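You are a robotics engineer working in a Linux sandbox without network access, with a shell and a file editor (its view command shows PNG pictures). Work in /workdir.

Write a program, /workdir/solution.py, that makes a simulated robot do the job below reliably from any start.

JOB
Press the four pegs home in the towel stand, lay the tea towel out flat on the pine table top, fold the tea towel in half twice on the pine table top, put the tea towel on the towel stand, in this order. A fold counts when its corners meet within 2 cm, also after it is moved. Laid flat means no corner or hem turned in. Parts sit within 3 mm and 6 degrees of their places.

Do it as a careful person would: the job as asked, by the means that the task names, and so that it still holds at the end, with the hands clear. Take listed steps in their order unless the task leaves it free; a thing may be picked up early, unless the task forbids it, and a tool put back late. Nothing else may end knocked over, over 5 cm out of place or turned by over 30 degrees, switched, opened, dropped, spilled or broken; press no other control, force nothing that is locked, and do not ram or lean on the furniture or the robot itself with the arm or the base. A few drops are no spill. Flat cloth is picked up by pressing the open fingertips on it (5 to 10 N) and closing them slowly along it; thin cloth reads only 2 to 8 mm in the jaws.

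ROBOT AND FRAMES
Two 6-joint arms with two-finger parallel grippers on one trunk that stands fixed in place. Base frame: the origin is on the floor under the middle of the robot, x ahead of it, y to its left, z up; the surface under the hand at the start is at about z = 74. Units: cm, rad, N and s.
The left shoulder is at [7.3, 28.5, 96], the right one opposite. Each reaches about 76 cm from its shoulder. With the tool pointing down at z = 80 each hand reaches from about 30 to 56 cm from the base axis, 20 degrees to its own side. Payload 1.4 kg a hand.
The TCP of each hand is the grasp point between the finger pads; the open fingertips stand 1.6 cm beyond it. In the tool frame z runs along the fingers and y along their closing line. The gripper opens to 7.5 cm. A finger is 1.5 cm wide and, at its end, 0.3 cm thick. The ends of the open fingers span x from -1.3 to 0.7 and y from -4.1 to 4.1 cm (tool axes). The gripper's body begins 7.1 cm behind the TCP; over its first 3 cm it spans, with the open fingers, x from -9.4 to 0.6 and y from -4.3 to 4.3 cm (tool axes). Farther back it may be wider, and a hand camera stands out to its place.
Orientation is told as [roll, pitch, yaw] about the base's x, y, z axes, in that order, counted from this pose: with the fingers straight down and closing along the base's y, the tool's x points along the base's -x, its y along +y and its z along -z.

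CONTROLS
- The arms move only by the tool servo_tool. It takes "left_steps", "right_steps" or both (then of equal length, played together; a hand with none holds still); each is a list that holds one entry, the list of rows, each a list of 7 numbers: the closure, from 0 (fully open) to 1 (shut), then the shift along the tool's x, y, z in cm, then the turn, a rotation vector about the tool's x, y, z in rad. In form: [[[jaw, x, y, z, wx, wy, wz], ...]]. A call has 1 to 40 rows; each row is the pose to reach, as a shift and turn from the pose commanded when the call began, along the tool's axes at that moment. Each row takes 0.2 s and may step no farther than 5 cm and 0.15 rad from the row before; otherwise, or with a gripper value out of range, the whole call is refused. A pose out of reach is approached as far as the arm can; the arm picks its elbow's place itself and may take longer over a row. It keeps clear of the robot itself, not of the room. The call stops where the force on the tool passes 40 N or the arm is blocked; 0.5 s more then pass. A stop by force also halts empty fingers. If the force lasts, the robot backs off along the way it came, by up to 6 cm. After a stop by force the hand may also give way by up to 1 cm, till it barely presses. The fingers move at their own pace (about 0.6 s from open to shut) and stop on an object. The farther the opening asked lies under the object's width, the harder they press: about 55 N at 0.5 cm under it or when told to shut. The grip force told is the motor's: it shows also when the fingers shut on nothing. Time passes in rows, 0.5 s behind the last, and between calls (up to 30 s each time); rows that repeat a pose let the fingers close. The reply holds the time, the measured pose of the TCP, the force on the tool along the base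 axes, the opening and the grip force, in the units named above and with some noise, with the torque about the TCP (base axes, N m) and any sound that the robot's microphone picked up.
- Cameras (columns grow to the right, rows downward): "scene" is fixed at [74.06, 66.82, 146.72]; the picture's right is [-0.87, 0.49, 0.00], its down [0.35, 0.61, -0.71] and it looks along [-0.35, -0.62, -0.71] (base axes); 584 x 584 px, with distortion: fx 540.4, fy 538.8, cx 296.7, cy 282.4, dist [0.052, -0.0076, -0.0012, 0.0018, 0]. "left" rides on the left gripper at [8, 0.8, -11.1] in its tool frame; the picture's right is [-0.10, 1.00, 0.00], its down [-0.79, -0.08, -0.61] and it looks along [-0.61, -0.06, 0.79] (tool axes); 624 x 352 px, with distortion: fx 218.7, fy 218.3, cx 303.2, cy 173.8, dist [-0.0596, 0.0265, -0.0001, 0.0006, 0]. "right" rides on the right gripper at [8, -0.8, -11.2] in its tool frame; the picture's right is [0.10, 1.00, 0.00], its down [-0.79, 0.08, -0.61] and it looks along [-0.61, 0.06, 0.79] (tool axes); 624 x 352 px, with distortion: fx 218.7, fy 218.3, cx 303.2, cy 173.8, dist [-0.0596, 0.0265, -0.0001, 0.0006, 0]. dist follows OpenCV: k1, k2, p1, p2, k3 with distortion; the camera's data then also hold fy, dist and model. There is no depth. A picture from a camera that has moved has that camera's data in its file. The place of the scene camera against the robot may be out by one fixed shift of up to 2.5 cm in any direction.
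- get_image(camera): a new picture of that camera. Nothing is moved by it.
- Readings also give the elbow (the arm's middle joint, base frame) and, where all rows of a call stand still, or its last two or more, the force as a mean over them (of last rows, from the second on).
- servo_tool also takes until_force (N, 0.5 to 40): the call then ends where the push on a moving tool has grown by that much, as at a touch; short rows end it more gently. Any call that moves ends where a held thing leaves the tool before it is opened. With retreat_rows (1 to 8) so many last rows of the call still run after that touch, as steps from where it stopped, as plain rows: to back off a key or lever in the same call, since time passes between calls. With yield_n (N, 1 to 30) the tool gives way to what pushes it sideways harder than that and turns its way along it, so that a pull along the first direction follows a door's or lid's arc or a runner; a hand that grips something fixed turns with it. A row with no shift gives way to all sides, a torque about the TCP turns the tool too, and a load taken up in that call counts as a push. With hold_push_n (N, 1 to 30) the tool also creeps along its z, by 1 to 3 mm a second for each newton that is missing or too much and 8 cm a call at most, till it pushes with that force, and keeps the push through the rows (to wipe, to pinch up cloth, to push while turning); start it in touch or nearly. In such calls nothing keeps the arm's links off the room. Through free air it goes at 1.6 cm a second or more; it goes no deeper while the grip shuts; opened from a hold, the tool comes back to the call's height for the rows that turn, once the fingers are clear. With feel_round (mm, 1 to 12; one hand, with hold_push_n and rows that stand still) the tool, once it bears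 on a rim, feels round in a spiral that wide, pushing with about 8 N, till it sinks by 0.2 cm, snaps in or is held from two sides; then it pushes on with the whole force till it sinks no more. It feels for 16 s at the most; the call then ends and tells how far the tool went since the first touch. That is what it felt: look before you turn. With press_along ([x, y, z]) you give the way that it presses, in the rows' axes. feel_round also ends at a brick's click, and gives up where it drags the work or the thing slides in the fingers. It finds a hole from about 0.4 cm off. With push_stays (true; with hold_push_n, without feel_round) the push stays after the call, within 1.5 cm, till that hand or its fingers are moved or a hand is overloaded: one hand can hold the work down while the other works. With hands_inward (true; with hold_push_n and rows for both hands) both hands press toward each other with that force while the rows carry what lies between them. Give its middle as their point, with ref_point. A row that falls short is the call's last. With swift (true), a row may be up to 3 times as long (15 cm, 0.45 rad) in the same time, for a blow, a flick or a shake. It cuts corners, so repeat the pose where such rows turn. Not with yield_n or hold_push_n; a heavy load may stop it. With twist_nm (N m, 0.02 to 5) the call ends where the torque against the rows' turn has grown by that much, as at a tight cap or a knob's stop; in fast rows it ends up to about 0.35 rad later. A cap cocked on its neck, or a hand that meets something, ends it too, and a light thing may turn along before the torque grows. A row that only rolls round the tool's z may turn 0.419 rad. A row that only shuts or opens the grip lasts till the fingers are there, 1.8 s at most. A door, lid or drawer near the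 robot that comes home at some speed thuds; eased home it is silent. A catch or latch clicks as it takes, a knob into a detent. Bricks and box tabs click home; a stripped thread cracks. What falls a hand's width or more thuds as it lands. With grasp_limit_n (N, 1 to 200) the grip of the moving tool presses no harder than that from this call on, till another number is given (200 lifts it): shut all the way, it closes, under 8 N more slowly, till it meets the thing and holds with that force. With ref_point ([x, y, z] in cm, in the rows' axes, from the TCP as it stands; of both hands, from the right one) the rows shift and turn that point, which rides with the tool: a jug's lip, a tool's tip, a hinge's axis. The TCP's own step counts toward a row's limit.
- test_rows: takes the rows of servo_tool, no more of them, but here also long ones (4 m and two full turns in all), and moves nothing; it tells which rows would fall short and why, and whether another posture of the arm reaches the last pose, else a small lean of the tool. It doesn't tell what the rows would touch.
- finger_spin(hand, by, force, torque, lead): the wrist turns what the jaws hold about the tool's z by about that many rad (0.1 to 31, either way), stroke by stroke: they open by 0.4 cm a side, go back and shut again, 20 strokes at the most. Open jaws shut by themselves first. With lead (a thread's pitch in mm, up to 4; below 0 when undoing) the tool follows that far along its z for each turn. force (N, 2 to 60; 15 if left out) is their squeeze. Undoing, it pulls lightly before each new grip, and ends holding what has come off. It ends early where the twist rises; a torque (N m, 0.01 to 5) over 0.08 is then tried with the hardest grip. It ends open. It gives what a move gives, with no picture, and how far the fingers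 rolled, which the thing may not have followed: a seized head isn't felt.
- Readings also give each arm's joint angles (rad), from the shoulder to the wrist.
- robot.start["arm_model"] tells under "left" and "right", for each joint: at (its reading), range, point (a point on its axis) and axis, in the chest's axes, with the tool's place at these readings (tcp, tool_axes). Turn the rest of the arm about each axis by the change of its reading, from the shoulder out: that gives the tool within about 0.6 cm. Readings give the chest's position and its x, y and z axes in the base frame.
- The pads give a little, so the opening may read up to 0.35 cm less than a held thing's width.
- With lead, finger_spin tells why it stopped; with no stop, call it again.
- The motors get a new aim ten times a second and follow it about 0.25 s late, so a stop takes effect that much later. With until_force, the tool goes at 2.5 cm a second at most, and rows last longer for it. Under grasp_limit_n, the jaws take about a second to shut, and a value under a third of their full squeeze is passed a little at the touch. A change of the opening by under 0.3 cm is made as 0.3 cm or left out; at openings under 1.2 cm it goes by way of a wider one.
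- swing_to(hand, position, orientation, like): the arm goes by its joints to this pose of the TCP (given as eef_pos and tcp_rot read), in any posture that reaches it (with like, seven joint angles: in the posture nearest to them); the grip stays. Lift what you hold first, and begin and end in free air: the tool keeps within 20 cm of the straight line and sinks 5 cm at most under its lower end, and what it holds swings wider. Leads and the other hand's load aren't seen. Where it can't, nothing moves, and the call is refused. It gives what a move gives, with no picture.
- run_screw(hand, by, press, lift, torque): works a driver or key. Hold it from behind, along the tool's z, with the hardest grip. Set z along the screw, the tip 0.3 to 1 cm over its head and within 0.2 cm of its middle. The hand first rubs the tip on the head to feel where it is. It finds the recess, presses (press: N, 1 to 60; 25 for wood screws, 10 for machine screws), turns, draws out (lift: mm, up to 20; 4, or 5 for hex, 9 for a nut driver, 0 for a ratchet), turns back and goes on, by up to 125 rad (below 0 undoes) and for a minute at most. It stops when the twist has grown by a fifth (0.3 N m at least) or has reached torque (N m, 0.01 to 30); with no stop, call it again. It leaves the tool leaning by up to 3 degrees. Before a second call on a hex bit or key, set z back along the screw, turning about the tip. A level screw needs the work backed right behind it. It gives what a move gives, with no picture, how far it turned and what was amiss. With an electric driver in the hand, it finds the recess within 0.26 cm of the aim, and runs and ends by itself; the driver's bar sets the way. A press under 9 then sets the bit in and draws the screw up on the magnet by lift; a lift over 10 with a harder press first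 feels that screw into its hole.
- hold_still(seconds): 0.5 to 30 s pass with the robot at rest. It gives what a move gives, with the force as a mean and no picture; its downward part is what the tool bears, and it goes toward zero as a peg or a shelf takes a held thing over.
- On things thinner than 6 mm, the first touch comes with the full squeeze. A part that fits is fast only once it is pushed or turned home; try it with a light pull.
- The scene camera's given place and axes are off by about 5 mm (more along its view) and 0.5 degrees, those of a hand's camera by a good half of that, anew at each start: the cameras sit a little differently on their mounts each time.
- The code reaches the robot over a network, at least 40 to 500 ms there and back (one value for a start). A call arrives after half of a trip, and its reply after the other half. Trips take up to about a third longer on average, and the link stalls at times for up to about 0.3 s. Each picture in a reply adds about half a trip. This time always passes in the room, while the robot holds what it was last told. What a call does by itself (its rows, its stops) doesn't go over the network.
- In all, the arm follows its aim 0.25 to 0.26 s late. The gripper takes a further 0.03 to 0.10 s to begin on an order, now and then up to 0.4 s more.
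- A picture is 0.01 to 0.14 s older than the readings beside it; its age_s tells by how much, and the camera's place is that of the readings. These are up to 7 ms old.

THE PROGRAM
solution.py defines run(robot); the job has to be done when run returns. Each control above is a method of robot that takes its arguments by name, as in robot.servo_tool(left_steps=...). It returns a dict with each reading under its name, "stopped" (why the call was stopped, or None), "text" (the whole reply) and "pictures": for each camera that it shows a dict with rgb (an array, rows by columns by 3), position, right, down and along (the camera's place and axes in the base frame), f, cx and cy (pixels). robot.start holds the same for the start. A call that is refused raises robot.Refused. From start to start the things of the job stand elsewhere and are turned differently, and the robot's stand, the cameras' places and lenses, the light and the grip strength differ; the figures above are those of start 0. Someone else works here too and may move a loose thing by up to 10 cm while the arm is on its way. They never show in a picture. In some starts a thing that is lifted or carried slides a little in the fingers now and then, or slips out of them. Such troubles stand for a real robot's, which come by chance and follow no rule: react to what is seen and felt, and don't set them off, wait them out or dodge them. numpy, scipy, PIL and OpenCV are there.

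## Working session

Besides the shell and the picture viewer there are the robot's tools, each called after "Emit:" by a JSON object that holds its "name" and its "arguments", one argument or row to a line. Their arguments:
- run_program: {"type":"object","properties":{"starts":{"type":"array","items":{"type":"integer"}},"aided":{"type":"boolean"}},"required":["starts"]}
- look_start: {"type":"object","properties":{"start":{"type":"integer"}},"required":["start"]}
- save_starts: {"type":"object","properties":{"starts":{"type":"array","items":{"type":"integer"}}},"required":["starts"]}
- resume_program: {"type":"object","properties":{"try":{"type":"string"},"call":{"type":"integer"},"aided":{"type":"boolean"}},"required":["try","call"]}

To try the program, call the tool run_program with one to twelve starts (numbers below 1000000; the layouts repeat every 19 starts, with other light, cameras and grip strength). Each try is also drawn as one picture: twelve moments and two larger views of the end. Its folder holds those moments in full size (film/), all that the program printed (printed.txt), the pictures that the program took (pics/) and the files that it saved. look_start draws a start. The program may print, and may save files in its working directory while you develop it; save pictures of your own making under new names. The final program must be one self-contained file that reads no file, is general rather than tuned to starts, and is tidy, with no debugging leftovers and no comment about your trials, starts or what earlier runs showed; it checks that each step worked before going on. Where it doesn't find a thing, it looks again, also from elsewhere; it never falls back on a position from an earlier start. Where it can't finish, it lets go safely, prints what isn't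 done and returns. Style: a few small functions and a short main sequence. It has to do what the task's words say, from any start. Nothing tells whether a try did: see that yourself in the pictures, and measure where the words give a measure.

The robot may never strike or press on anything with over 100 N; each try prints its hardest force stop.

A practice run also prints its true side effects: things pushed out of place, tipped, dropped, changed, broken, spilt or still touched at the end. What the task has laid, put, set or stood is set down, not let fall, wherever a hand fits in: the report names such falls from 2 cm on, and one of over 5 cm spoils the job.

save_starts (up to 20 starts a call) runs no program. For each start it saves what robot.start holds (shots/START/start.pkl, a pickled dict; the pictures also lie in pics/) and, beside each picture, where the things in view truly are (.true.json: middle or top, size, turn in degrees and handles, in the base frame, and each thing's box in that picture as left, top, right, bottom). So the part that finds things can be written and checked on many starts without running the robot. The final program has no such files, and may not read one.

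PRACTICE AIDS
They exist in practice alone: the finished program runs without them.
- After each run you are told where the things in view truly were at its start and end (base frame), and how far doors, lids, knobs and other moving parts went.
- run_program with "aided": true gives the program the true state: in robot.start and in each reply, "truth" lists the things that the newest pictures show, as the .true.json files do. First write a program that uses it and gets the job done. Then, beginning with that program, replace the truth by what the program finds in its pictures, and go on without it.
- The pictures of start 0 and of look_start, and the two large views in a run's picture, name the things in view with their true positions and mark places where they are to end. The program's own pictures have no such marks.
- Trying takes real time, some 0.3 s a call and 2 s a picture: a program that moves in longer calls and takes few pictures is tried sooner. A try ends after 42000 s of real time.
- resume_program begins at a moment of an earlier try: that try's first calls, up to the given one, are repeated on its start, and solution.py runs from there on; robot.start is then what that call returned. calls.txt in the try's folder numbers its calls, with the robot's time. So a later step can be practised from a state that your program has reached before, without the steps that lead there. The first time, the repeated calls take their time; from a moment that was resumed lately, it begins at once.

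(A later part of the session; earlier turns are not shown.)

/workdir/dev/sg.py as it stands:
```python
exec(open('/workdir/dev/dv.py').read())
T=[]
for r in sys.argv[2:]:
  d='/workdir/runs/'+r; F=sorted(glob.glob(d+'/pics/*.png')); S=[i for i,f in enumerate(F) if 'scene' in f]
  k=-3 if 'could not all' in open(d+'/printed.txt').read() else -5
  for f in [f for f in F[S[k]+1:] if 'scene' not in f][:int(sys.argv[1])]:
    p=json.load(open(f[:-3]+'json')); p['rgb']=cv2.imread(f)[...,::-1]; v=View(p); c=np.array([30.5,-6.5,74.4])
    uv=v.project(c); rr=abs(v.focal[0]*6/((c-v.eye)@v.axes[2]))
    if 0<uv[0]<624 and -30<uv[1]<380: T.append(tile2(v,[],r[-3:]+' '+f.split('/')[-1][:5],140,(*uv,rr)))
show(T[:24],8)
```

```bash
cd /workdir; ls runs/132_start281 runs/132_start281/pics | tail -70 | tr '\n' ' '; cat runs/132_start281/printed.txt | tail -30; cat dev/dv.py; cat dev/clib.py; cat dev/spy.py
```

```text
456_left.json 456_left.png 458_right.json 458_right.png 484_scene.json 484_scene.png 487_right.json 487_right.png 495_right.json 495_right.png 507_right.json 507_right.png 512_left.json 512_left.png 521_right.json 521_right.png 523_left.json 523_left.png 526_right.json 526_right.png 543_left.json 543_left.png 551_scene.json 551_scene.png 552_scene.json 552_scene.png 555_left.json 555_left.png 563_left.json 563_left.png 577_left.json 577_left.png 588_left.json 588_left.png 597_left.json 597_left.png 605_left.json 605_left.png 619_left.json 619_left.png 629_left.json 629_left.png 638_left.json 638_left.png 647_left.json 647_left.png 655_left.json 655_left.png 663_left.json 663_left.png 671_left.json 671_left.png 685_left.json 685_left.png 695_left.json 695_left.png 704_left.json 704_left.png 712_left.json 712_left.png 721_left.json 721_left.png 729_left.json 729_left.png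 737_left.json 737_left.png 751_left.json 751_left.png 762_left.json 762_left.png Stopped because the towel's layers could not all be gripped. Not done: put it on the stand.
import sys,glob,pickle,time
for f in sorted(glob.glob('/workdir/src/p*.py')): exec(compile(open(f).read(),f,'exec'))
np.set_printoptions(precision=2,suppress=True,linewidth=200)
def tile(view,outs,label='',size=200,pad=25):
    uv=np.concatenate([view.project(o) for o in outs]); c=(uv.min(0)+uv.max(0))/2; r=max((uv.max(0)-uv.min(0)).max()/2+pad,20); k=size/(2*r)
    M=np.array([[k,0,size/2-k*c[0]],[0,k,size/2-k*c[1]]]); im=cv2.warpAffine(view.rgb.astype(np.uint8),M,(size,size),flags=cv2.INTER_CUBIC)
    for p in uv: cv2.circle(im,tuple(np.round((M@np.r_[p,1])*16).astype(int).tolist()),12,(0,255,0),-1,cv2.LINE_AA,4)
    cv2.putText(im,label,(3,13),0,0.42,(0,90,255),1,cv2.LINE_AA); return im
def show(T,n=6,name='a'):
    T=list(T)
    while len(T)%n: T.append(T[0]*0)
    cv2.imwrite(f'/workdir/view/{name}.png',np.vstack([np.hstack(T[i:i+n]) for i in range(0,len(T),n)])[...,::-1])
import json
def shot(s):
    d=pickle.load(open(f'/workdir/shots/{s}/start.pkl','rb')); t=json.load(open(f'/workdir/shots/{s}/pics/000_scene.true.json'))['things']; return d,t
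LAST={}
def note(v,o,m,x): LAST.update(v=v,o=o,m=m,x=x)
def rundir(r): return sorted(glob.glob('/workdir/runs/'+r+'*'))[-1] if '_' not in r else '/workdir/runs/'+r
def saved(r,n):
    f=glob.glob(f'{rundir(r)}/v{n:03d}_*.pkl')[0]; v=View.__new__(View); v.__dict__.update(pickle.load(open(f,'rb'))); v.rgb=v.rgb.astype(np.float32); v.name=f.split('/')[-1][1:-4]; return v
def tile2(v,uvs,label,size,box=None,pad=20):
    uv=np.concatenate(uvs) if uvs else np.zeros((0,2))
    if box is None: c=(uv.min(0)+uv.max(0))/2; r=max((uv.max(0)-uv.min(0)).max()/2+pad,20)
    else: c=np.array(box[:2]); r=box[2]
    k=size/(2*r); M=np.array([[k,0,size/2-k*c[0]],[0,k,size/2-k*c[1]]]); im=cv2.warpAffine(v.rgb.astype(np.uint8),M,(size,size),flags=cv2.INTER_CUBIC)
    for p in uv: cv2.circle(im,tuple(np.round((M@np.r_[p,1])*16).astype(int).tolist()),10,(0,255,0),-1,cv2.LINE_AA,4)
    cv2.putText(im,label,(3,13),0,0.42,(0,90,255),1,cv2.LINE_AA); return im
_fit = fit
def fit(view, outline, *a, **k):
    r = _fit(view, outline, *a, **k); note(view, outline(r[0][None])[0], r[1], r[0]); return r
def log(*a): pass


# ---- cloth experiments
CAL = {0: ([47.95, 27.23, -3.31], [[0.04, -0.32, 0.12], [-1.0, -2.45, 2.97], [0.42, -0.54, -2.44]], [0.77, 0.48, -0.97]),
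       10: ([51.86, 29.41, 15.08], [[0.03, 0.24, -0.2], [0.26, 3.63, 0.51], [1.71, 1.23, -2.2]], [-0.34, 0.19, -0.4]),
       11: ([51.69, 37.25, -10.38], [[0.09, -0.06, -0.09], [-1.71, -2.7, -1.34], [-0.53, 5.72, -1.86]], [1.24, -1.28, -0.17]),
       12: ([51.42, 35.05, 18.93], [[-0.22, -0.02, 0.34], [0.33, -3.1, 0.7], [0.34, 2.33, -1.18]], [-0.01, -0.02, -0.34]),
       2: ([50.01, 41.83, 8.02], [[0.16, -0.0, -0.01], [-2.04, -1.5, 0.56], [2.08, -1.09, -5.65]], [0.74, -0.22, -0.2]),
       8: ([50.16, 30.68, 17.93], [[0.08, 0.16, 0.46], [-1.02, 2.84, 1.76], [1.26, -1.53, -2.0]], [-0.6, 0.74, -0.46]),
       9: ([50.64, 35.45, -5.15], [[-0.12, 0.17, -0.27], [0.53, 2.58, -1.02], [0.99, 2.95, -0.11]], [-0.13, -0.29, -0.1])}
def resumed(robot, start=None):
    robot.start = dict(robot.start, **{'chest position': [0, 0, 96.0], 'arm_model': {h: {'point': [[6.0, y, -4.09]]} for h, y in (('left', 30.), ('right', -30.))}})
    cell = Cell(robot); pic = robot.get_image(camera='scene')['pictures']['scene']; eye = np.array(pic['position'])
    if start is None:
        c = truth('towel stand')[0]['centre']; start = min(CAL, key=lambda s: norm(np.array(CAL[s][0][:2]) - c[:2]))
    stand, tw, shift = CAL[start]; tw = np.radians(tw)
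    cell.stand, cell.scene_error = np.array(stand), (motion(eye, tw[0]), np.array(shift)); cell.left.twist, cell.right.twist = tw[1:]
    for arm in (cell.left, cell.right):
        arm.jaw = float(arm.width() < 0.8) or 1 - arm.width() / 7.5
        arm.command = arm.reading()
    return cell
def corners():
    return np.array(truth('tea towel')[0]['own_corners'])
def report(cell, name, *hands):
    cell.scene(); T = truth('tea towel'); n = DBG['n']
    for arm in hands: arm.look()
    if not T: T = truth('tea towel')
    tips = [(a.pose()[0] + FINGER * a.pose()[1][:, 2]).round(1).tolist() + [a.width()] for a in (cell.left, cell.right)]
    log(name, f'v{n}', *([np.array(T[0]['own_corners']), 'open', T[0]['lies_open'], 'top', T[0]['top_z'], {k: v for k, v in T[0].items() if k not in ('name', 'centre', 'corners', 'top_z', 'own_corners', 'lies_open', 'box')} or ''] if T else []), 'tips', tips)
def cpose(arm, tip, along, side, forward=0):
    facing = along - 90
    turn = lean(along, forward) @ lean(facing, side) @ hand(facing)
    return tip - FINGER * turn[:, 2], turn
def creach(arm, tip, along, side=15, forward=0, margin=1.0):
    for f in range(int(forward), 95, 2):
        p = cpose(arm, tip, along, side, f)
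        if arm.reaches(*p, margin): return p
    log('no reach', arm.side, tip); return cpose(arm, tip, along, side, forward)
def ppose(arm, tip, facing, least=5, bias=0):
    for t in range(least, 48, 2):
        turn = lean(facing + 90, bias) @ lean(facing, t) @ hand(facing); p = tip - FINGER * turn[:, 2], turn
        if arm.reaches(p[0] + 3 * UP, turn, 1.0): return p
    log('no pinch reach', arm.side, tip, facing); return p
def pinch(poses, jaw=0.55, force=7, looks=False, lift=3):
    move({a: [(p + 3 * UP, R)] for a, (p, R) in poses.items()}, jaw)
    move({a: [(p + 0.5 * UP, R), a.pressing(p - 0.3 * UP, R, force)] for a, (p, R) in poses.items()}, step=1.5)
    for a in poses:
        if looks: a.look()
    log('pressed', *[(a.pose()[0] - poses[a][0]).round(1) for a in poses], 'roll', *[np.degrees(a.pose()[1][2, 1]).round(1) for a in poses])
    steps = {a.side + '_steps': [[[j, 0, 0, 0, 0, 0, 0] for j in ((2 * jaw + 1) / 3, (jaw + 2) / 3, 1, 1)]] for a in poses}
    r = next(iter(poses)).robot.servo_tool(**steps)
    for a in poses: a.state, a.jaw = r, 1.0
    w = [a.width() for a in poses]
    for _ in range(3):
        try: move({a: [(p + lift * UP, R)] for a, (p, R) in poses.items()}, step=2); break
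        except Trouble: pass
    log('pinched', w, [a.width() for a in poses])


# ---- cloth diagnostics
import json
OUT = open('data.jsonl', 'w')
def rec(kind, **k):
    print(json.dumps(dict(kind=kind, n=DBG['n'], c=DBG['calls']) | {a: (np.round(b, 2).tolist() if isinstance(b, (np.ndarray, float, list)) else b) for a, b in k.items()}), file=OUT, flush=True)
def towel():
    T = truth('tea towel'); return T[0] if T else None
def rel(c, o, t): return (np.array(c) - o) @ np.array([way(t), way(t + 90), UP]).T
def spread(c): return norm(c[:, None] - c).max()
def peek():
    DBG['cell'].scene(); T = towel()
    if T is None: DBG['cell'].left.look(); T = towel()
    return T
def wrap(name, after):
    f = globals()[name]
    def g(*a, **k):
        r = f(*a, **k)
        try: after(r, *a, **k)
        except Exception: log('spy failed', name, traceback.format_exc().splitlines()[-1])
        return r
    globals()[name] = g
_init = Cell.__init__
def _keep(self, robot): _init(self, robot); DBG['cell'] = self
Cell.__init__ = _keep
def _corner(r, view, guess, inward, spread=4):
    T = towel(); c = np.array(T['own_corners']); near = [i for i in range(4) if norm(c[i] - guess) < 8]; P = c[near] if near else np.array(T['corners'])[[norm(np.array(T['corners']) - guess).argmin()]]
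    rec('corner', which=''.join('ABCD'[i] for i in near) or 'K', inward=round(float(inward)), found=None if r is None else r[:2], true=rel(P, at(guess if r is None else r, 74), inward))
wrap('find_corner', _corner)
def _held(kind, arms):
    T = peek(); c = np.array(T['own_corners'])
    for a in arms:
        a.look(); q = (c - a.tip()) @ a.pose()[1]; rec(kind, side=a.side, w=a.width(), jaws=q[norm(q) < 7], **DBG['before'])
wrap('pinch', lambda r, arm, *a: _held('pinch', [arm]))
_scoop = scoop
def scoop(arm, lip, overhang, inward, side):
    c = np.array((towel() or peek())['own_corners']); q = rel(c, lip, inward)
    try:
        r = _scoop(arm, lip, overhang, inward, side)
    finally:
        DBG['before'] = dict(at=q[norm(q) < 6], lean=round(float(np.degrees(np.arccos(-arm.goal()[1][2, 2]))))); _held('face', [arm])
    rec('reach', r=rel(r, lip, inward)[:2]); return r
_pat = iron_corner
def iron_corner(arm, corner, inward, facing):
    c0 = np.array(peek()['own_corners']); _pat(arm, corner, inward, facing); arm.look(); T = towel() or peek(); c = np.array(T['own_corners'])
    if T['lies_open'] > 0.8: rec('iron0', z0=float(c0[0, 2] - 74), z=c[:, 2] - 74)
    elif norm(c[0] - c[1]) > 15: rec('iron1', AD=rel(c[0], c[3], inward + 45), BC=rel(c[1], c[2], inward + 45), top=T['top_z'] - 74, rimz=np.array(T['corners'])[:, 2] - 74)
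    else: rec('iron2', at=rel(c, c[2], inward), w0=float(spread(c0)), w1=float(spread(c)), top=T['top_z'] - 74)
def _laid(r, cell, tips, course, *a):
    T = peek(); c = np.array(T['own_corners'])
    if norm(c[0] - c[1]) > 15: rec('fold1', AD=rel(c[0], c[3], course), BC=rel(c[1], c[2], course), D=c[3] - [0, 0, 74], course=float(course))
    else: rec('fold2', miss=rel(c, c[1:3].mean(0), course), worst=float(spread(c)), S=c[1:3].mean(0) - [0, 0, 74], course=float(course), rim=np.array(T['corners'])[:, :2])
wrap('lay_onto', _laid)
def _flat(r, corners, area, slack):
    T = peek(); c = np.array(T['own_corners']); rec('flat', ok=bool(r), seen=norm(corners - np.roll(corners, -1, 0)), area=area / 1360, open=T['lies_open'], top=T['top_z'] - 74, sides=norm(c - np.roll(c, -1, 0)), z=c[:, 2] - 74)
wrap('lies_flat', _flat)
wrap('find_tray', lambda r, view: rec('tray', off=None if r is None else r.mean(0) - truth('peg tray')[0]['centre']))
def _end(r, cell, *a):
    T = peek(); c = np.array(T['own_corners']); rec('end', miss=rel(c, c.mean(0), cell.stand[2]), worst=float(spread(c)), centre=np.array(T['centre']) - at(cell.stand, BOARD), open=T['lies_open'])
wrap('put_on_stand', _end)
_close = close_slowly
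def close_slowly(arm, pose):
    arm.look(); T = towel() or peek(); c = np.array(T['own_corners']); R = arm.pose()[1]; q = rel(c, arm.tip(), heading(-R[:, 0]))
    DBG['before'] = dict(at=q[norm(q) < 5], roll=round(float(np.degrees(np.arcsin(R[2, 1]))), 1), tilt=round(float(np.degrees(np.arcsin(R[2, 0])))), open=arm.width())
    _close(arm, pose)
_let = let_go
def let_go(*arms):
    for a in arms:
        a.look(); T = towel() or peek(); c = np.array(T['own_corners']); R = a.pose()[1]; t = heading(R[:, 2]); near = [i for i in range(4) if norm(c[i] - a.tip()) < 6]
        rec('release', side=a.side, which=''.join('ABCD'[i] for i in near), jaws=((c - a.tip()) @ R)[near], at=rel(c[near], at(a.tip(), 74), t), h=float(a.tip()[2] - 74), miss=rel(a.tip(), DBG.get('tips', {}).get(a, a.tip()), t), t=round(float(t)), lean=round(float(np.degrees(np.arccos(-R[2, 2])))))
    _let(*arms); c2 = np.array(peek()['own_corners']); rec('flop', moved=c2 - c)
_draw = draw
def draw(vectors, *a):
    c0 = np.array(peek()['own_corners']); _draw(vectors, *a); c = np.array(peek()['own_corners']); t = truth('peg tray')
    rec('slide', asked=[v[:2].tolist() for v in vectors.values()], went=c - c0, tray=t and t[0]['centre'][:2])
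_settle = settle
def settle(tips, *a, **k): DBG['tips'] = tips; _settle(tips, *a, **k)
def _ironed(r, *a):
    T = peek(); c = np.array(T['own_corners']); t = DBG['cell'].open_corner[1] + 45; rec('iron1', AD=rel(c[0], c[3], t), BC=rel(c[1], c[2], t), top=T['top_z'] - 74)
wrap('fold_once', _ironed)
```

```bash
cd /workdir; python3 - <<'E'
import cv2,numpy as np
d='runs/132_start281/pics/'
L=[cv2.imread(d+f'{n}_left.png') for n in ('563','577','588','605','619','629')]
im=np.vstack([np.hstack(L[i:i+2]) for i in (0,2,4)])
cv2.imwrite('view/a.png',im)
E
grep -n "" runs/132_start281/calls.txt | sed -n 548,600p | cut -c1-150
```

```text
548:548 985.0 s get_image
549:549 987.8 s servo_tool
550:550 989.7 s servo_tool
551:551 991.4 s servo_tool
552:552 992.8 s servo_tool
553:553 994.8 s servo_tool
554:554 996.6 s servo_tool
555:555 998.0 s hold_still
556:556 998.4 s get_image
557:557 999.1 s test_rows
558:558 1002.5 s servo_tool
559:559 1003.9 s servo_tool
560:560 1005.2 s servo_tool
561:561 1006.6 s servo_tool
562:562 1008.0 s servo_tool
563:563 1009.4 s servo_tool
564:564 1010.7 s servo_tool
565:565 1012.0 s servo_tool
566:566 1014.2 s servo_tool
567:567 1015.5 s servo_tool
568:568 1017.0 s hold_still
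569:569 1017.5 s get_image
570:570 1019.3 s servo_tool
571:571 1020.6 s servo_tool
572:572 1022.0 s servo_tool
573:573 1023.4 s servo_tool
574:574 1024.9 s servo_tool
575:575 1027.7 s servo_tool
576:576 1031.5 s servo_tool
577:577 1035.4 s servo_tool
578:578 1036.8 s hold_still
579:579 1037.4 s get_image
580:580 1039.5 s servo_tool
581:581 1041.5 s servo_tool
582:582 1043.4 s servo_tool
583:583 1045.2 s servo_tool
584:584 1047.2 s servo_tool
585:585 1049.1 s servo_tool
586:586 1050.7 s servo_tool
587:587 1052.1 s hold_still
588:588 1052.6 s get_image
589:589 1055.5 s servo_tool
590:590 1057.4 s servo_tool
591:591 1059.2 s servo_tool
592:592 1060.6 s servo_tool
593:593 1062.5 s servo_tool
594:594 1064.5 s servo_tool
595:595 1065.9 s hold_still
596:596 1066.4 s get_image
597:597 1069.3 s servo_tool
598:598 1071.2 s servo_tool
599:599 1072.9 s servo_tool
600:600 1074.3 s servo_tool
```

View /workdir/view/a.png

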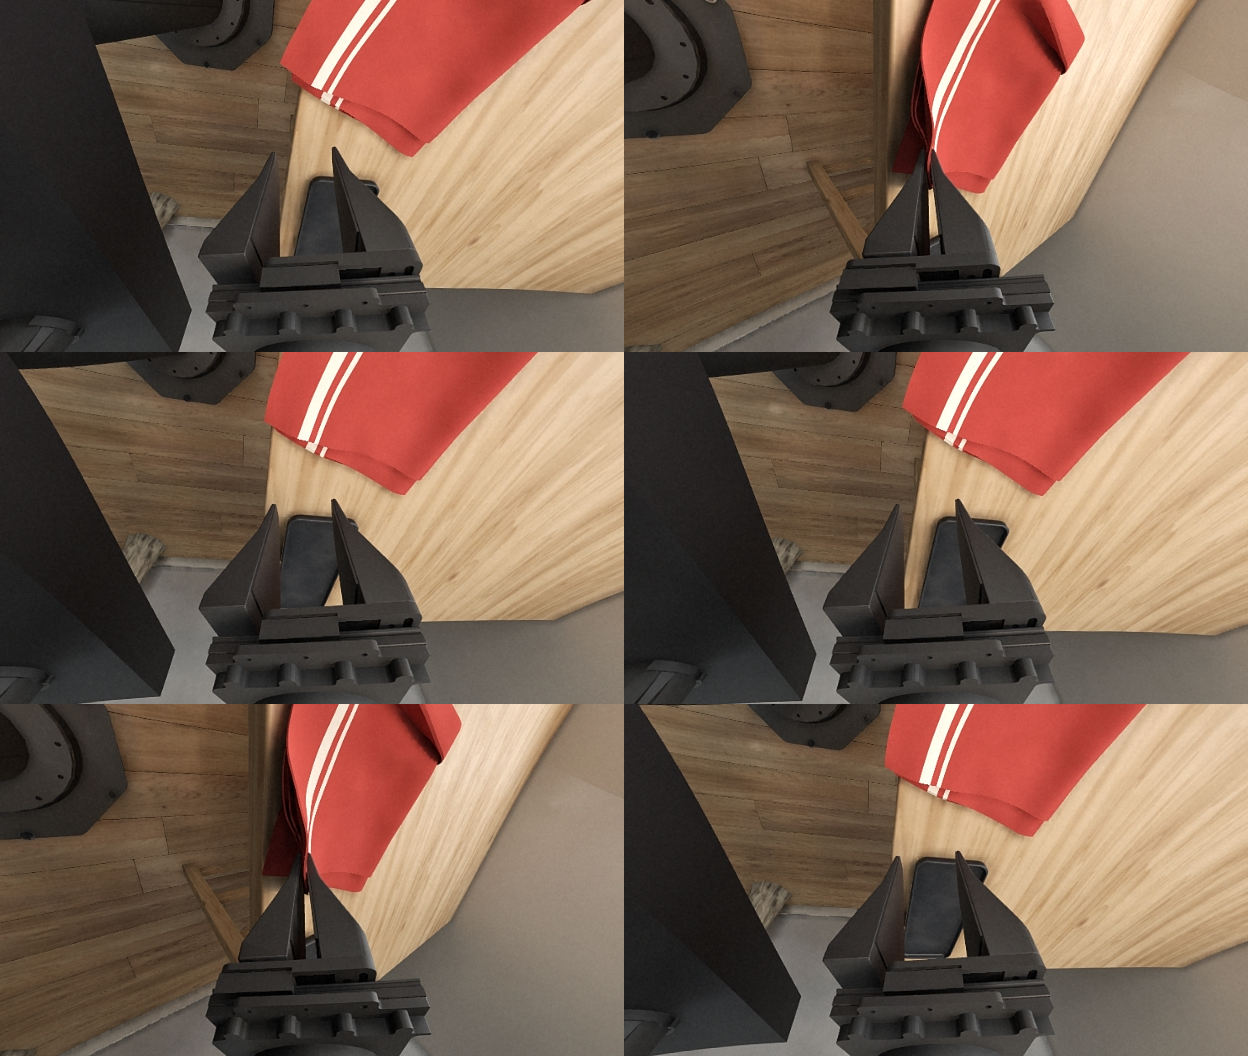

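```bash
cd /workdir; cat dev/su.py; echo; cat dev/ad.py; python3 dev/su.py 130; python3 dev/su.py 126
```

```text
# su.py RUN: one line per start
import sys,glob,json,numpy as np
def g(v): return '['+' '.join(map(g,v))+']' if isinstance(v,list) else '%.1f'%v
for d in sorted(glob.glob('/workdir/runs/'+sys.argv[1]+'*'),key=lambda x:int(x.split('start')[-1])):
    L=[json.loads(l) for l in open(d+'/data.jsonl')]; o=[]
    for j in L:
        k=j['kind']
        if k=='flat': o.append(('F' if j['ok'] else 'notF')+'%.1f/%.1f'%(j['sides'][0],min(j['sides'][1],j['sides'][3])))
        if k=='iron1': o.append('AD'+g(j['AD'])+' BC'+g(j['BC']))
        if k=='face': o.append('w%.2f z'%j['w']+g([q[2] for q in j['jaws']]))
        if k=='fold2': o.append('f2 %.1f '%j['worst']+g(j['miss']))
        if k=='iron2': o.append('i%.1f'%j['w1'])
        if k=='end': o.append('END %.1f '%j['worst']+g(j['centre'][:2]))
    print(d.split('start')[-1],' '.join(o))

exec(open('/workdir/dev/dv.py').read())
def g(v): return '%4.1f %4.1f'%tuple(v[:2])
print('D-A (fold2 along, left): after fold1 | before scoop | in jaws(-z,x) | at release | after | ironed | stack jaws | end      C-B: fold1 | f2 | ironed | end    AD-BC: f2 | ironed | end')
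for run in sys.argv[1:]:
  for f in sorted(glob.glob(f'/workdir/runs/{run}_start*/data.jsonl')):
    D=[json.loads(l) for l in open(f)]; r=f.split('/')[-2]
    K=lambda k,c=lambda d:1:[d for d in D if d['kind']==k and c(d)]
    if not K('end') or not K('iron1'): continue
    A=np.array; i1=K('iron1')[0]; F=K('face',lambda d:len(d['at'])==2); R=K('release',lambda d:d['which']=='ABCD' or d['which']=='AD' and d['side']=='right'); f2=A(K('fold2')[0]['miss']); I=K('iron2'); S=K('face',lambda d:len(d['jaws'])==4); E=A(K('end')[0]['miss'])
    if not(F and R and I and S): continue
    F=F[-1]; J=A(F['jaws']); RJ=A(R[0]['jaws']); i2=A(I[0]['at'])[:,:2]@rot(UP*np.radians(45))[:2,:2].T; E=E[:,:2]@rot(UP*np.radians(45))[:2,:2].T; SJ=A(S[-1]['jaws']); SJ=np.c_[SJ[:,2],SJ[:,0]]@rot(UP*np.radians(30))[:2,:2].T
    w=lambda ad:[ad[1],-ad[0]]
    print(r[9:],g(w(i1['AD'])),'|',g(A(F['at'][1])-F['at'][0]),'|',g((J[1]-J[0])[[2,0]]*[1,-1]),'|',g((RJ[-1]-RJ[0])[[2,0]]*[1,-1]),'|',g(f2[3]-f2[0]),'|',g(i2[3]-i2[0]),'|',g(SJ[3]-SJ[0]),'|',g(E[3]-E[0]),'  #',g(w(i1['BC'])),'|',g(f2[2]-f2[1]),'|',g(i2[2]-i2[1]),'|',g(E[2]-E[1]),'  #',*[g((q[0]+q[3]-q[1]-q[2])/2)+' |' for q in (f2,i2,E)])
247 w0.16 z[-2.1] w0.19 z[-2.0] F33.7/39.3 w0.19 z[-1.5] w0.18 z[-1.5] AD[0.8 0.1 0.1] BC[0.8 0.5 0.5] w0.25 z[-2.6 -2.3] f2 1.1 [[0.1 0.1 0.5] [0.5 0.1 -0.1] [-0.5 -0.1 0.1] [0.1 -0.0 0.2]] i1.1 w0.39 z[-1.7 -0.5 -1.7 -1.5] i1.2 END 1.2 [1.5 0.1]
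248 w0.16 z[-1.7] w0.16 z[-0.9] F33.5/39.5 w0.16 z[-1.2] w0.20 z[-1.0] AD[-0.1 -0.3 0.2] BC[0.7 0.5 0.5] w0.24 z[-2.7 -2.4] f2 0.9 [[-0.2 -0.5 0.4] [0.2 0.1 -0.1] [-0.2 -0.1 0.1] [-0.3 -0.4 0.2]] i0.9 w0.32 z[-2.6 -0.2 -0.9 -2.2] i1.7 END 1.7 [1.3 0.7]
249 w0.16 z[-1.9] w0.16 z[-2.0] F33.7/39.2 w0.16 z[-1.6] w0.24 z[-0.8] w0.16 z[-1.0] w0.00 z[] w0.20 z[0.5] notF33.0/30.7 w0.16 z[-1.8] w0.36 z[-0.2] notF33.3/29.9 w0.16 z[-1.2] w0.00 z[2.7] w0.00 z[] w0.24 z[] notF30.7/21.2 w0.16 z[-1.8] w0.24 z[0.2] notF32.0/29.8
250 w0.19 z[-2.0] w0.19 z[-1.5] F32.6/39.2 w0.16 z[-1.8] w0.19 z[-1.9] AD[0.0 -0.1 0.2] BC[0.5 0.2 1.1] w0.26 z[-2.4 -1.7] f2 0.9 [[-0.3 -0.6 0.3] [0.2 -0.1 -0.1] [-0.2 0.1 0.1] [-0.2 -0.2 0.2]] i1.1 w0.38 z[-2.3 -0.5 -1.1 -1.8] i0.9 END 0.9 [0.8 1.3]
251 w0.19 z[-2.4] w0.15 z[-1.5] F33.4/39.4 w0.15 z[-1.9] w0.19 z[-1.7] AD[-0.0 0.3 0.2] BC[-0.3 0.5 0.3] w0.26 z[-2.4 -1.9] f2 1.2 [[0.7 -0.2 0.5] [0.2 -0.4 -0.1] [-0.2 0.4 0.1] [0.9 0.3 0.3]] i1.2 w0.42 z[-1.8 -1.5 -1.8 -1.2] i1.3
252 
253 w0.17 z[-2.3] w0.15 z[-1.3] F33.3/39.6 w0.15 z[-1.6] w0.17 z[-1.6] AD[-0.3 -0.4 0.1] BC[0.9 0.1 0.2] w0.25 z[-1.9 -1.6] f2 1.0 [[0.8 -0.3 0.4] [0.1 0.0 -0.1] [-0.1 -0.0 0.1] [0.6 0.5 0.3]] i0.9 w0.42 z[-2.5 -0.4 -2.4 -2.2] i1.9 END 1.9 [0.2 0.0]
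254 w0.15 z[-1.5] w0.18 z[-1.3] F33.7/39.5 w0.15 z[-1.5] w0.18 z[-1.9] AD[-0.2 -0.3 0.1] BC[0.9 0.2 1.1] w0.26 z[-2.6 -2.4] f2 0.8 [[-0.2 -0.5 0.4] [0.1 -0.0 -0.1] [-0.1 0.0 0.1] [-0.3 -0.3 0.2]] i0.8 w0.37 z[-2.7 -1.2 -1.7 -2.5] i1.0 END 1.0 [0.8 1.1]
255 w0.13 z[-1.3] w0.19 z[-1.5] F33.3/39.0 w0.19 z[-1.6] w0.16 z[-2.2] AD[0.0 -0.3 0.2] BC[0.3 0.3 0.4] w0.26 z[-2.2 -2.0] f2 1.4 [[1.0 -0.6 0.3] [0.2 -0.1 -0.1] [-0.2 0.1 0.1] [0.8 -0.1 0.3]] i1.3 w0.48 z[-3.1 -1.8 -3.1 -2.9] i1.3 END 1.3 [-0.6 0.5]
256 w0.17 z[-2.1] w0.17 z[-1.3] F33.3/38.7 w0.15 z[-1.3] w0.17 z[-1.7] AD[0.7 -0.1 0.2] BC[1.4 0.3 0.5] w0.27 z[-2.4 -2.2] f2 0.9 [[-0.2 -0.3 0.5] [0.4 0.1 -0.1] [-0.4 -0.1 0.1] [-0.2 -0.2 0.2]] i1.1 w0.40 z[-2.7 -0.9 -1.9 -2.4] i1.1 END 1.1 [0.6 1.0]
257 w0.20 z[-2.1] w0.17 z[-1.4] F32.5/39.3 w0.17 z[-1.6] w0.20 z[-1.5] AD[-0.1 -1.0 0.2] BC[1.7 -0.2 0.4] w0.26 z[-1.5 -1.9] f2 2.0 [[1.2 -0.6 0.4] [-0.1 0.8 0.0] [0.1 -0.8 0.0] [0.3 -0.2 0.3]] i2.0 w0.40 z[-2.0 -1.1 -2.1 -2.3] i2.3 END 2.3 [0.7 0.8]
258 w0.17 z[-2.2] w0.17 z[-0.9] notF33.5/36.0 w0.17 z[-2.1] w0.19 z[-1.7] F33.8/39.3 w0.17 z[-2.1] w0.19 z[-1.8] AD[0.2 0.1 0.2] BC[0.1 0.3 0.4] w0.25 z[-2.1 -1.6] f2 1.2 [[-0.5 0.1 0.6] [0.2 -0.2 -0.1] [-0.2 0.2 0.1] [-0.5 0.6 0.5]] i1.4 w0.40 z[-2.3 -0.8 -1.2 -1.9] i1.7 END 1.7 [1.4 0.8]
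216 w0.17 z[-1.8] w0.17 z[-1.6] F33.4/39.0 w0.17 z[-1.8] w0.17 z[-1.7] AD[-0.2 0.1 0.2] BC[0.2 0.5 0.3] w0.26 z[-2.5 -2.1] f2 0.9 [[0.2 0.7 0.3] [0.2 -0.1 -0.1] [-0.2 0.1 0.1] [0.4 0.5 0.2]] i0.9 w0.41 z[-2.3 -1.9 -2.4 -2.1] i1.2 END 1.2 [0.7 0.0]
217 w0.20 z[-2.4] w0.18 z[-2.1] F33.3/39.5 w0.17 z[-1.5] w0.20 z[-2.2] AD[0.1 0.3 0.1] BC[0.1 0.5 0.3] w0.26 z[-2.5 -1.9] f2 1.1 [[0.5 -0.2 0.5] [0.3 -0.3 -0.1] [-0.3 0.3 0.1] [0.7 0.2 0.3]] i1.1 w0.42 z[-2.7 -1.9 -2.4 -2.1] i0.9 END 0.9 [0.6 0.5]
218 w0.19 z[-2.5] w0.17 z[-0.8] F33.4/39.7 w0.19 z[-2.3] w0.17 z[-1.6] AD[-0.1 -0.1 0.2] BC[0.7 -0.1 0.3] w0.26 z[-2.3 -1.7] f2 1.0 [[0.4 -0.7 0.3] [0.1 -0.0 -0.1] [-0.1 0.0 0.1] [0.1 0.3 0.2]] i1.1 w0.41 z[-2.3 -1.5 -1.8 -1.9] i1.1 END 1.1 [0.7 -0.3]
219 w0.17 z[-2.1] w0.20 z[-1.4] F33.3/39.2 w0.17 z[-1.5] w0.17 z[-1.8] AD[0.3 -0.7 0.2] BC[0.8 0.2 0.4] w0.26 z[-2.1 -2.2] f2 0.9 [[0.8 0.0 0.5] [0.1 0.0 -0.1] [-0.1 -0.0 0.1] [0.4 -0.1 0.2]] i1.0 w0.40 z[-2.0 -1.4 -2.2 -2.2] i0.6 END 0.6 [0.8 0.6]
220 
221 w0.17 z[-2.1] w0.19 z[-1.1] F33.4/39.2 w0.17 z[-1.7] w0.19 z[-2.1] AD[-0.6 -0.2 0.1] BC[0.3 -0.1 0.6] w0.24 z[-2.4 -1.6] f2 1.5 [[-0.4 -0.1 0.4] [0.1 -0.2 -0.1] [-0.1 0.2 0.1] [-0.3 1.2 0.2]] i1.7 w0.41 z[-2.6 -1.4 -1.6 -1.6] i1.9 END 1.9 [0.8 0.2]
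222 w0.19 z[-2.3] w0.16 z[-1.3] F33.0/39.6 w0.16 z[-1.5] w0.19 z[-1.6] AD[0.3 0.2 0.1] BC[0.9 0.2 0.3] w0.26 z[-2.5 -1.9] f2 1.1 [[0.5 -0.3 0.4] [0.4 0.4 -0.1] [-0.4 -0.4 0.1] [0.6 -0.2 0.2]] i1.1 w0.35 z[-1.9 -0.7 -2.0 -1.6] i1.0 END 1.0 [1.7 0.0]
223 w0.17 z[-1.7] w0.17 z[-1.5] F33.7/39.2 w0.15 z[-1.5] w0.17 z[-1.3] AD[-0.3 -0.3 0.1] BC[0.7 0.2 0.9] w0.25 z[-2.7 -2.5] AD[-0.1 -0.3 0.2] BC[0.7 0.2 0.8] w0.25 z[-3.2 -3.0] f2 1.1 [[0.5 -0.3 0.4] [-0.0 0.1 -0.1] [0.0 -0.1 0.1] [-0.1 0.5 0.3]] i1.1 w0.40 z[-2.5 -1.9 -2.2 -2.3] i1.1 w0.40 z[-2.8 -2.3 -2.3 -2.4] i1.5 END 1.5 [-0.6 -0.8]
224 w0.14 z[-1.5] w0.18 z[-1.7] F33.5/39.5 w0.16 z[-1.6] w0.18 z[-1.7] AD[-0.1 -0.9 0.5] BC[1.4 0.2 0.3] w0.25 z[-1.7 -2.1] f2 2.8 [[0.9 -0.7 0.4] [-0.0 1.4 0.0] [0.0 -1.4 0.0] [0.1 -0.5 0.2]] i2.7 w0.32 z[-2.2 1.4 -2.5 -2.5] i2.0 w0.35 z[-1.8 -0.4 -2.2 -2.2] i2.2 END 2.2 [2.5 -0.7]
225 
226 w0.18 z[-2.1] w0.14 z[-1.4] F33.0/39.3 w0.18 z[-1.7] w0.18 z[-1.6] AD[-0.3 -0.2 0.1] BC[0.3 -0.1 0.3] w0.25 z[-2.3 -1.8] f2 0.9 [[0.2 -0.2 0.3] [0.1 -0.2 -0.1] [-0.1 0.2 0.1] [0.1 0.6 0.2]] i0.9 w0.40 z[-2.2 -1.3 -1.6 -1.6] i1.0 END 1.0 [0.8 0.9]
227 w0.19 z[-2.0] w0.17 z[-1.1] F33.5/39.1 w0.17 z[-1.4] w0.19 z[-1.1] AD[0.1 -0.1 0.2] BC[1.5 0.5 0.6] w0.26 z[-2.5 -2.2] f2 1.2 [[0.8 0.0 0.6] [0.2 -0.1 -0.1] [-0.2 0.1 0.1] [0.8 0.0 0.3]] i1.1 w0.41 z[-1.9 -1.3 -2.1 -1.7] i1.4 END 1.4 [0.8 0.5]
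```

```bash
cd /workdir; python3 - <<'E'
import json,glob,numpy as np
np.set_printoptions(precision=1,suppress=True,linewidth=200)
def g(v): return ' '.join('%4.1f'%x for x in v)
for run in ('125','126','130'):
  for f in sorted(glob.glob(f'runs/{run}_start*/data.jsonl')):
    D=[json.loads(l) for l in open(f)]
    for i,d in enumerate(D):
        if d['kind']=='face' and d['side']=='left' and len(d['at'])==4 and len(d['jaws'])==4:
            at=np.array(d['at']);J=np.array(d['jaws']); r=D[i+1].get('r')
            print(f.split('/')[1][9:],'in',g(at[:,0]),'| left',g(at[:,1]),'| up',g(at[:,2]),'|| z',g(J[:,2]),'| x',g(J[:,0]),'| yB %4.1f'%J[1,1],'reach',g(r),d['lean'],'loss %4.1f'%((J[1,2]-J[2,2])-(at[1,0]-at[2,0])))
E
```

```text
204 in -0.3  0.7 -1.3 -1.1 | left  0.6  2.4  0.3  0.4 | up  0.4  0.1 -0.1  0.1 || z -1.0  2.0 -1.4 -1.6 | x  0.6  2.6  0.2  0.5 | yB -2.5 reach -0.1 -0.1 37 loss  1.4
204 in -0.8  0.4 -1.4 -1.4 | left  0.3  1.6 -0.2  0.1 | up  0.4  0.1 -0.3  0.2 || z -1.4  1.9 -1.6 -1.8 | x -0.0  1.5 -0.4 -0.1 | yB -2.8 reach -0.4 -0.1 37 loss  1.6
204 in -0.9  0.0 -1.8 -1.6 | left  0.4  1.8  0.1  0.4 | up  0.4  0.1 -0.3  0.1 || z -1.5  0.1 -2.0 -2.0 | x  0.1  1.8 -0.2  0.1 | yB  0.1 reach -0.3 -0.1 37 loss  0.3
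205 in -2.5 -1.7 -2.6 -2.6 | left  0.1  0.1  0.3  0.5 | up  0.4  0.0  0.0  0.2 || z -3.1 -1.3 -2.6 -3.0 | x  0.2  0.2  0.5  0.8 | yB -0.2 reach -0.5 -0.1 37 loss  0.4
206 in -1.8 -2.3 -2.3 -2.1 | left -1.2 -0.6 -0.9 -0.2 | up  0.6 -0.5 -0.1  0.3 || z -2.4 -2.1 -2.5 -2.5 | x -1.3 -0.7 -0.8 -0.2 | yB  0.2 reach -0.4 -0.0 37 loss  0.4
207 in -2.1 -2.0 -2.4 -2.1 | left -0.2  1.3  0.7  0.8 | up  0.5 -0.5  0.0  0.3 || z -3.0 -1.5 -2.5 -2.7 | x -0.3  1.5  0.6  0.8 | yB -0.3 reach -0.3 -0.1 31 loss  0.7
208 in -1.0 -0.8 -1.4 -1.1 | left  0.6 -0.2 -0.2  1.1 | up  0.5  0.1  0.2  0.4 || z -1.6 -0.6 -1.4 -1.4 | x  0.5 -0.2 -0.2  1.1 | yB -0.1 reach -0.4 -0.1 37 loss  0.3
209 in -1.2 -1.4 -1.9 -1.7 | left -0.4  0.4 -0.2 -0.2 | up  0.6  0.0  0.1  0.4 || z -1.6 -1.2 -1.9 -1.9 | x -0.6  0.4 -0.4 -0.3 | yB -0.2 reach -0.3 -0.2 37 loss  0.2
210 in -1.6 -1.8 -2.0 -1.4 | left -0.9 -0.4 -0.4  0.1 | up  0.4 -0.5 -0.2  0.3 || z -2.9 -0.7 -1.4 -2.4 | x -1.0 -0.4 -0.5 -0.0 | yB  0.2 reach -0.3  0.0 22 loss  0.5
211 in -2.5 -1.9 -2.8 -2.3 | left  0.2  0.5  0.8  0.3 | up  0.5  0.0  0.0  0.3 || z -3.0 -1.6 -2.6 -2.6 | x  0.4  0.5  1.1  0.4 | yB -0.5 reach -0.4 -0.1 37 loss  0.1
212 in -1.6 -1.4 -1.7 -1.4 | left -1.0 -0.4 -0.4 -0.2 | up  0.5 -0.1  0.1  0.3 || z -2.3 -1.3 -1.9 -2.0 | x -1.4 -0.5 -0.6 -0.4 | yB  0.1 reach -0.3  0.0 37 loss  0.3
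213 in -1.0 -1.5 -1.8 -0.7 | left -0.3 -0.4 -0.1  0.0 | up  0.5  0.0  0.1  0.4 || z -1.5 -1.2 -1.8 -1.1 | x -0.3 -0.4 -0.1  0.0 | yB -0.0 reach -0.4 -0.0 37 loss  0.3
214 in -1.6 -1.1 -2.5 -1.8 | left -0.0  0.7 -0.2  0.2 | up  0.6  0.0 -0.1  0.4 || z -2.4 -0.8 -2.5 -2.5 | x -0.3  0.7 -0.5 -0.1 | yB -0.1 reach -0.3  0.1 31 loss  0.3
215 in -1.9 -1.2 -2.5 -2.3 | left -0.8  1.2 -0.5 -0.5 | up  0.5  0.0 -0.1  0.3 || z -2.6 -0.9 -2.5 -2.8 | x -1.1  1.2 -0.6 -0.7 | yB -0.1 reach -0.4  0.0 34 loss  0.2
216 in -1.7 -2.1 -2.4 -1.8 | left -0.1 -0.8 -0.4 -0.3 | up  0.5 -0.2  0.1  0.4 || z -2.3 -1.9 -2.4 -2.1 | x  0.0 -0.8 -0.1 -0.2 | yB -0.2 reach -0.3 -0.1 37 loss  0.2
217 in -1.9 -2.0 -2.2 -1.4 | left -0.5 -0.6  0.3 -0.3 | up  0.6 -0.3  0.1  0.5 || z -2.7 -1.9 -2.4 -2.1 | x -0.6 -0.4  0.5 -0.3 | yB -0.3 reach -0.3 -0.1 34 loss  0.4
218 in -1.8 -1.7 -1.9 -1.6 | left -0.3  0.4  0.6  0.6 | up  0.5 -0.3  0.0  0.3 || z -2.3 -1.5 -1.8 -1.9 | x -0.5  0.3  0.5  0.6 | yB -0.1 reach -0.4 -0.0 34 loss  0.2
219 in -1.2 -1.8 -1.9 -1.6 | left -0.5 -0.1 -0.1 -0.4 | up  0.6 -0.2  0.1  0.5 || z -2.0 -1.4 -2.2 -2.2 | x -0.3  0.0 -0.0 -0.3 | yB -0.2 reach -0.3  0.0 31 loss  0.6
221 in -1.9 -1.4 -1.4 -1.1 | left  0.2 -0.3  0.2  1.3 | up  0.5 -0.4  0.1  0.3 || z -2.6 -1.4 -1.6 -1.6 | x  0.1 -0.2  0.2  1.4 | yB -0.1 reach -0.2 -0.0 37 loss  0.2
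222 in -1.2 -0.8 -1.9 -1.0 | left  0.4  0.9  0.8  0.4 | up  0.6  0.1  0.2  0.4 || z -1.9 -0.7 -2.0 -1.6 | x  0.4  1.0  0.9  0.3 | yB -0.3 reach -0.3 -0.1 34 loss  0.2
223 in -2.0 -2.1 -2.2 -2.0 | left -0.4  0.2  0.1  0.6 | up  0.5 -0.4 -0.2  0.3 || z -2.5 -1.9 -2.2 -2.3 | x -0.4  0.2  0.3  0.7 | yB -0.2 reach -0.4  0.0 37 loss  0.3
223 in -2.3 -2.4 -2.2 -2.1 | left -0.3  0.4  0.6  0.9 | up  0.3 -0.3 -0.1  0.2 || z -2.8 -2.3 -2.3 -2.4 | x -0.5  0.4  0.5  0.7 | yB -0.2 reach -0.4  0.1 37 loss  0.3
224 in -1.6 -0.9 -2.7 -2.1 | left -0.1  2.1 -0.0  0.6 | up  0.5  0.0  0.0  0.2 || z -2.2  1.4 -2.5 -2.5 | x -0.0  1.8  0.1  0.7 | yB -3.8 reach -0.5 -0.0 37 loss  2.1
224 in -1.3 -0.5 -2.2 -1.7 | left -0.4  1.3 -0.0  0.6 | up  0.5  0.1  0.3  0.4 || z -1.8 -0.4 -2.2 -2.2 | x -0.5  1.3 -0.1  0.6 | yB  0.1 reach -0.3 -0.1 37 loss  0.2
226 in -1.5 -1.4 -1.4 -0.9 | left  0.1  0.0  0.5  0.7 | up  0.5 -0.2  0.1  0.4 || z -2.2 -1.3 -1.6 -1.6 | x  0.0  0.0  0.6  0.7 | yB -0.2 reach -0.3 -0.0 34 loss  0.3
227 in -1.2 -1.6 -1.9 -1.1 | left -1.2 -1.1 -0.7 -1.3 | up  0.6 -0.4 -0.2  0.5 || z -1.9 -1.3 -2.1 -1.7 | x -1.0 -0.8 -0.5 -1.1 | yB  0.0 reach -0.5 -0.1 34 loss  0.5
247 in -1.0 -0.6 -1.6 -1.1 | left  0.1 -0.2  0.2 -0.0 | up  0.6  0.1  0.2  0.4 || z -1.7 -0.5 -1.7 -1.5 | x  0.1 -0.3  0.3 -0.1 | yB -0.2 reach -0.3  0.0 37 loss  0.2
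248 in -1.2 -0.4 -0.9 -1.2 | left  0.3  0.5  0.5  0.4 | up  0.6  0.1  0.2  0.4 || z -2.6 -0.2 -0.9 -2.2 | x  0.4  0.5  0.4  0.6 | yB  0.2 reach -0.2  0.1 25 loss  0.3
250 in -1.6 -0.5 -0.8 -1.3 | left -0.2 -0.4  0.0  0.2 | up  0.5  0.1  0.2  0.3 || z -2.3 -0.5 -1.1 -1.8 | x  0.6 -0.2  0.6  0.7 | yB -0.1 reach -0.2 -0.1 37 loss  0.3
251 in -1.2 -1.6 -1.7 -0.8 | left -0.5 -0.7  0.3 -0.3 | up  0.7 -0.5  0.1  0.5 || z -1.8 -1.5 -1.8 -1.2 | x -0.5 -0.6  0.3 -0.4 | yB -0.1 reach -0.5 -0.1 37 loss  0.2
253 in -1.6 -1.7 -2.1 -1.4 | left -1.5 -0.8 -0.7 -0.6 | up  0.5 -0.7 -0.2  0.4 || z -2.5 -0.4 -2.4 -2.2 | x -1.1 -0.5 -0.4 -0.3 | yB -0.2 reach -0.4 -0.1 31 loss  1.6
254 in -2.0 -1.4 -1.5 -2.1 | left -0.5 -0.4 -0.2 -0.3 | up  0.5  0.1  0.2  0.4 || z -2.7 -1.2 -1.7 -2.5 | x -0.3 -0.2  0.0  0.0 | yB -0.2 reach -0.3 -0.1 37 loss  0.3
255 in -2.5 -2.8 -3.1 -2.4 | left -1.7 -1.1 -0.8 -1.3 | up  0.5 -0.7 -0.3  0.4 || z -3.1 -1.8 -3.1 -2.9 | x -2.0 -0.4 -1.0 -1.5 | yB -0.4 reach -0.3  0.1 31 loss  1.0
256 in -2.0 -1.1 -1.7 -2.0 | left  0.3 -0.1  0.2  0.4 | up  0.6  0.1  0.2  0.4 || z -2.7 -0.9 -1.9 -2.4 | x  0.2 -0.2  0.3  0.4 | yB -0.1 reach -0.4  0.0 34 loss  0.4
257 in -1.5 -1.6 -2.3 -1.9 | left -0.9  1.0 -0.4 -0.1 | up  0.5 -0.5  0.0  0.4 || z -2.0 -1.1 -2.1 -2.3 | x -0.9  1.0 -0.4 -0.1 | yB -0.2 reach -0.4 -0.1 31 loss  0.4
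258 in -1.6 -0.9 -1.1 -1.4 | left  0.1 -0.9 -0.3  0.5 | up  0.7  0.1  0.2  0.6 || z -2.3 -0.8 -1.2 -1.9 | x  0.2 -0.8 -0.4  0.6 | yB -0.3 reach -0.3 -0.0 37 loss  0.2
```

```bash
cd /workdir; ls runs/132_start273 runs/132_start273/film; grep -l own_corners -r runs/132_start273 | head; cat dev/sp.py; cat dev/fin2.py; grep -n -i "stop\|force" runs/132_start273/calls.txt | head; diff src_127/p8_towel.py src/p8_towel.py
```

```text
runs/132_start273:
calls.txt
film
film.png
pics
printed.txt
solution.py

runs/132_start273/film:
00_0s.png
01_38s.png
02_80s.png
03_113s.png
04_170s.png
05_246s.png
06_350s.png
07_426s.png
08_525s.png
09_610s.png
10_710s.png
11_792s.png
import numpy as np, itertools, sys, json
def spread(c):
    c=np.array(c); n='ABCD'
    return {n[i]+n[j]:round(float(np.linalg.norm(c[i]-c[j])),2) for i,j in itertools.combinations(range(4),2)}
for line in sys.stdin:
    if line.strip():
        k,c=line.split(None,1); s=spread(json.loads(c)); print(k,max(s.values()),s)
exec(open('/workdir/dev/dv.py').read())
import os; T=[]
for r in sys.argv[1:]:
    d='/workdir/runs/'+r
    f=sorted(glob.glob(d+'/pics/*scene.png'))[-1]; p=json.load(open(f[:-3]+'json')); p['rgb']=cv2.imread(f)[...,::-1]; v=View(p)
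    z=BOARD+.6; size=int(os.environ.get("S",330)); half=14
    rim,sure=towel_rim([v],np.array([52,32,z]),26,0.2); c=(rim.min(0)+rim.max(0))/2
    s=np.linspace(half,-half,size); g=c+np.stack([*np.meshgrid(s,s,indexing='ij'),np.zeros((size,size))],-1)
    px=v.project(g).astype(np.float32); im=cv2.remap(v.rgb,px[...,0],px[...,1],cv2.INTER_CUBIC)
    im=np.clip(im+1.5*(im-cv2.GaussianBlur(im,(0,0),12)),0,255).astype(np.uint8)
    cv2.line(im,(8,size-8),(8+int(2*size/2/half),size-8),(0,90,255),2)
    cv2.putText(im,d[-3:],(3,13),0,0.45,(0,90,255),1,cv2.LINE_AA); T.append(im)
show(T,int(os.environ.get("C",3)))
169c169
<     for wanted in np.array([2.1, 2.1, 2.3]) + 0.15 * (layers > 1):
---
>     for wanted in np.array([2.1, 2.1, 2.3, 2.5]) + 0.15 * (layers > 1):
236a237
> CREASE_LEAD = 2.9  # in the second fold, the hand on the creased end leads the other one by so much
257c258,263
<     corners, area = locate_towel(cell, z)
---
>     (corners, area), most = locate_towel(cell, z), share * TOWEL_WIDTH * TOWEL_LENGTH
>     if area < 0.68 * most:  # an arm may hide a part of it
>         cell.park(cell.left, cell.right)
>         corners, area = locate_towel(cell, z)
>         cell.left.make_way()
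>         cell.right.make_way()
259c265
<     if area > share * TOWEL_WIDTH * TOWEL_LENGTH or norm(corners - np.roll(corners, -1, 0)).max() > longest:
---
>     if area > most or norm(corners - np.roll(corners, -1, 0)).max() > longest:
466c472
<                  held(pull, 5, 0.8), held(pull - 5, 10), held(pull - 11, 13.5), held(pull - 17, 12.5), step=2)
---
>                  held(pull, 5, 0.8), held(pull - 5, 10), held(pull - 11, 13.5, 1.1), held(pull - 17, 12.5, 2.2), step=2)
488,490c494,497
<     tip = corner + depth + 0.9 * way(0) - 0.5 * way(course + 90)
<     lay_onto(cell, {left: (tip + span * way(course + 90), lean(course - 35, 25) @ hand(course + 55)),
<                     right: (tip, turn)}, course, ((4.3, 10.5), (2, 7.3), (0.9, 4)), corner)
---
>     tip = corner + depth + 1.7 * way(0) - 0.6 * way(course + 90)
>     creased_end = tip + span * way(course + 90) - CREASE_LEAD * way(course)
>     lay_onto(cell, {left: (creased_end, lean(course - 35, 25) @ hand(course + 55)), right: (tip, turn)},
>              course, ((4.3, 10.5), (2, 7.3), (0.9, 4)), corner)
498,500c505,508
<     """Takes the held corners through places: how far ahead of middle, how high over the board, how much leaning."""
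<     arm.move(*(arm.placed(at(middle, BOARD + height) + ahead * way(course), lean(course, forward) @ hand(course - 90))
<                for ahead, height, forward in places), **options)
---
>     """Takes the held corners through places: how far ahead and left of middle, how high, how much leaning."""
>     arm.move(*(arm.placed(at(middle, BOARD + height) + ahead * way(course) + aside * way(course + 90),
>                           lean(course - 2 * aside, forward) @ hand(course - 2 * aside - 90))
>                for ahead, aside, height, forward in places), **options)
504c512,514
<     """The left hand takes all four corners, hangs the towel over the stand and lays it down towards itself."""
---
>     """The left hand takes all four corners, hangs the towel over the stand and lays it down towards itself.
> 
>     It swerves to the left on the way down, which spreads the creased ends out."""
508c518
<     trail(arm, arm.tip(), inward, ((2, 3, 35), (6, 10, 20), (12, 30, 20)), step=2.5)
---
>     trail(arm, arm.tip(), inward, ((2, 0, 3, 35), (6, 0, 10, 20), (12, 0, 30, 20)), step=2.5)
513,514c523,524
<     middle = at(stand, BOARD) - 1.3 * way(course + 90)
<     trail(arm, middle, course, ((14, 33, 30), (15, 27, 30)), step=2.5, rest=4)
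---
>     middle = at(stand, BOARD) - 2.9 * way(course + 90)
>     trail(arm, middle, course, ((14, 0, 33, 30), (15, 0, 27, 30)), step=2.5, rest=4)
516,517c526,527
<     trail(arm, middle, course, ((14, 24, 30), (9, 21, 25), (3, 15, 20), (-3, 8, 25), (-6.5, 3.5, 35), (-8, 1.2, 40)),
<           step=2)
---
>     trail(arm, middle, course, ((14, 2.5, 24, 30), (9, 5, 21, 25), (3, 4.2, 15, 20), (-3, 1.5, 8, 25),
>                                 (-6.5, 0, 3.5, 35), (-8, 0, 1.2, 40)), step=2)
```

```bash
cd /workdir; python3 dev/sg.py 8 132_start273 132_start279; ls runs/132_start273/pics/*.png | tail -22 | xargs -n1 basename | tr '\n' ' '; ls runs/132_start279/pics/*.png | tail -22 | xargs -n1 basename | tr '\n' ' '; grep -v "servo_tool$\|get_image\|hold_still\|test_rows" runs/132_start273/calls.txt | head
```

```text
429_left.png 439_left.png 457_left.png 459_right.png 485_scene.png 488_right.png 497_right.png 509_right.png 514_left.png 523_right.png 525_left.png 528_right.png 544_left.png 552_scene.png 553_scene.png 556_left.png 564_left.png 572_left.png 586_left.png 588_scene.png 597_left.png 605_scene.png 409_left.png 417_left.png 435_left.png 437_right.png 463_scene.png 466_right.png 477_right.png 491_right.png 495_left.png 504_right.png 507_left.png 510_right.png 526_left.png 535_scene.png 536_scene.png 539_left.png 547_left.png 555_left.png 575_left.png 577_scene.png 586_left.png 594_scene.png 169 217.8 s swing_to
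```

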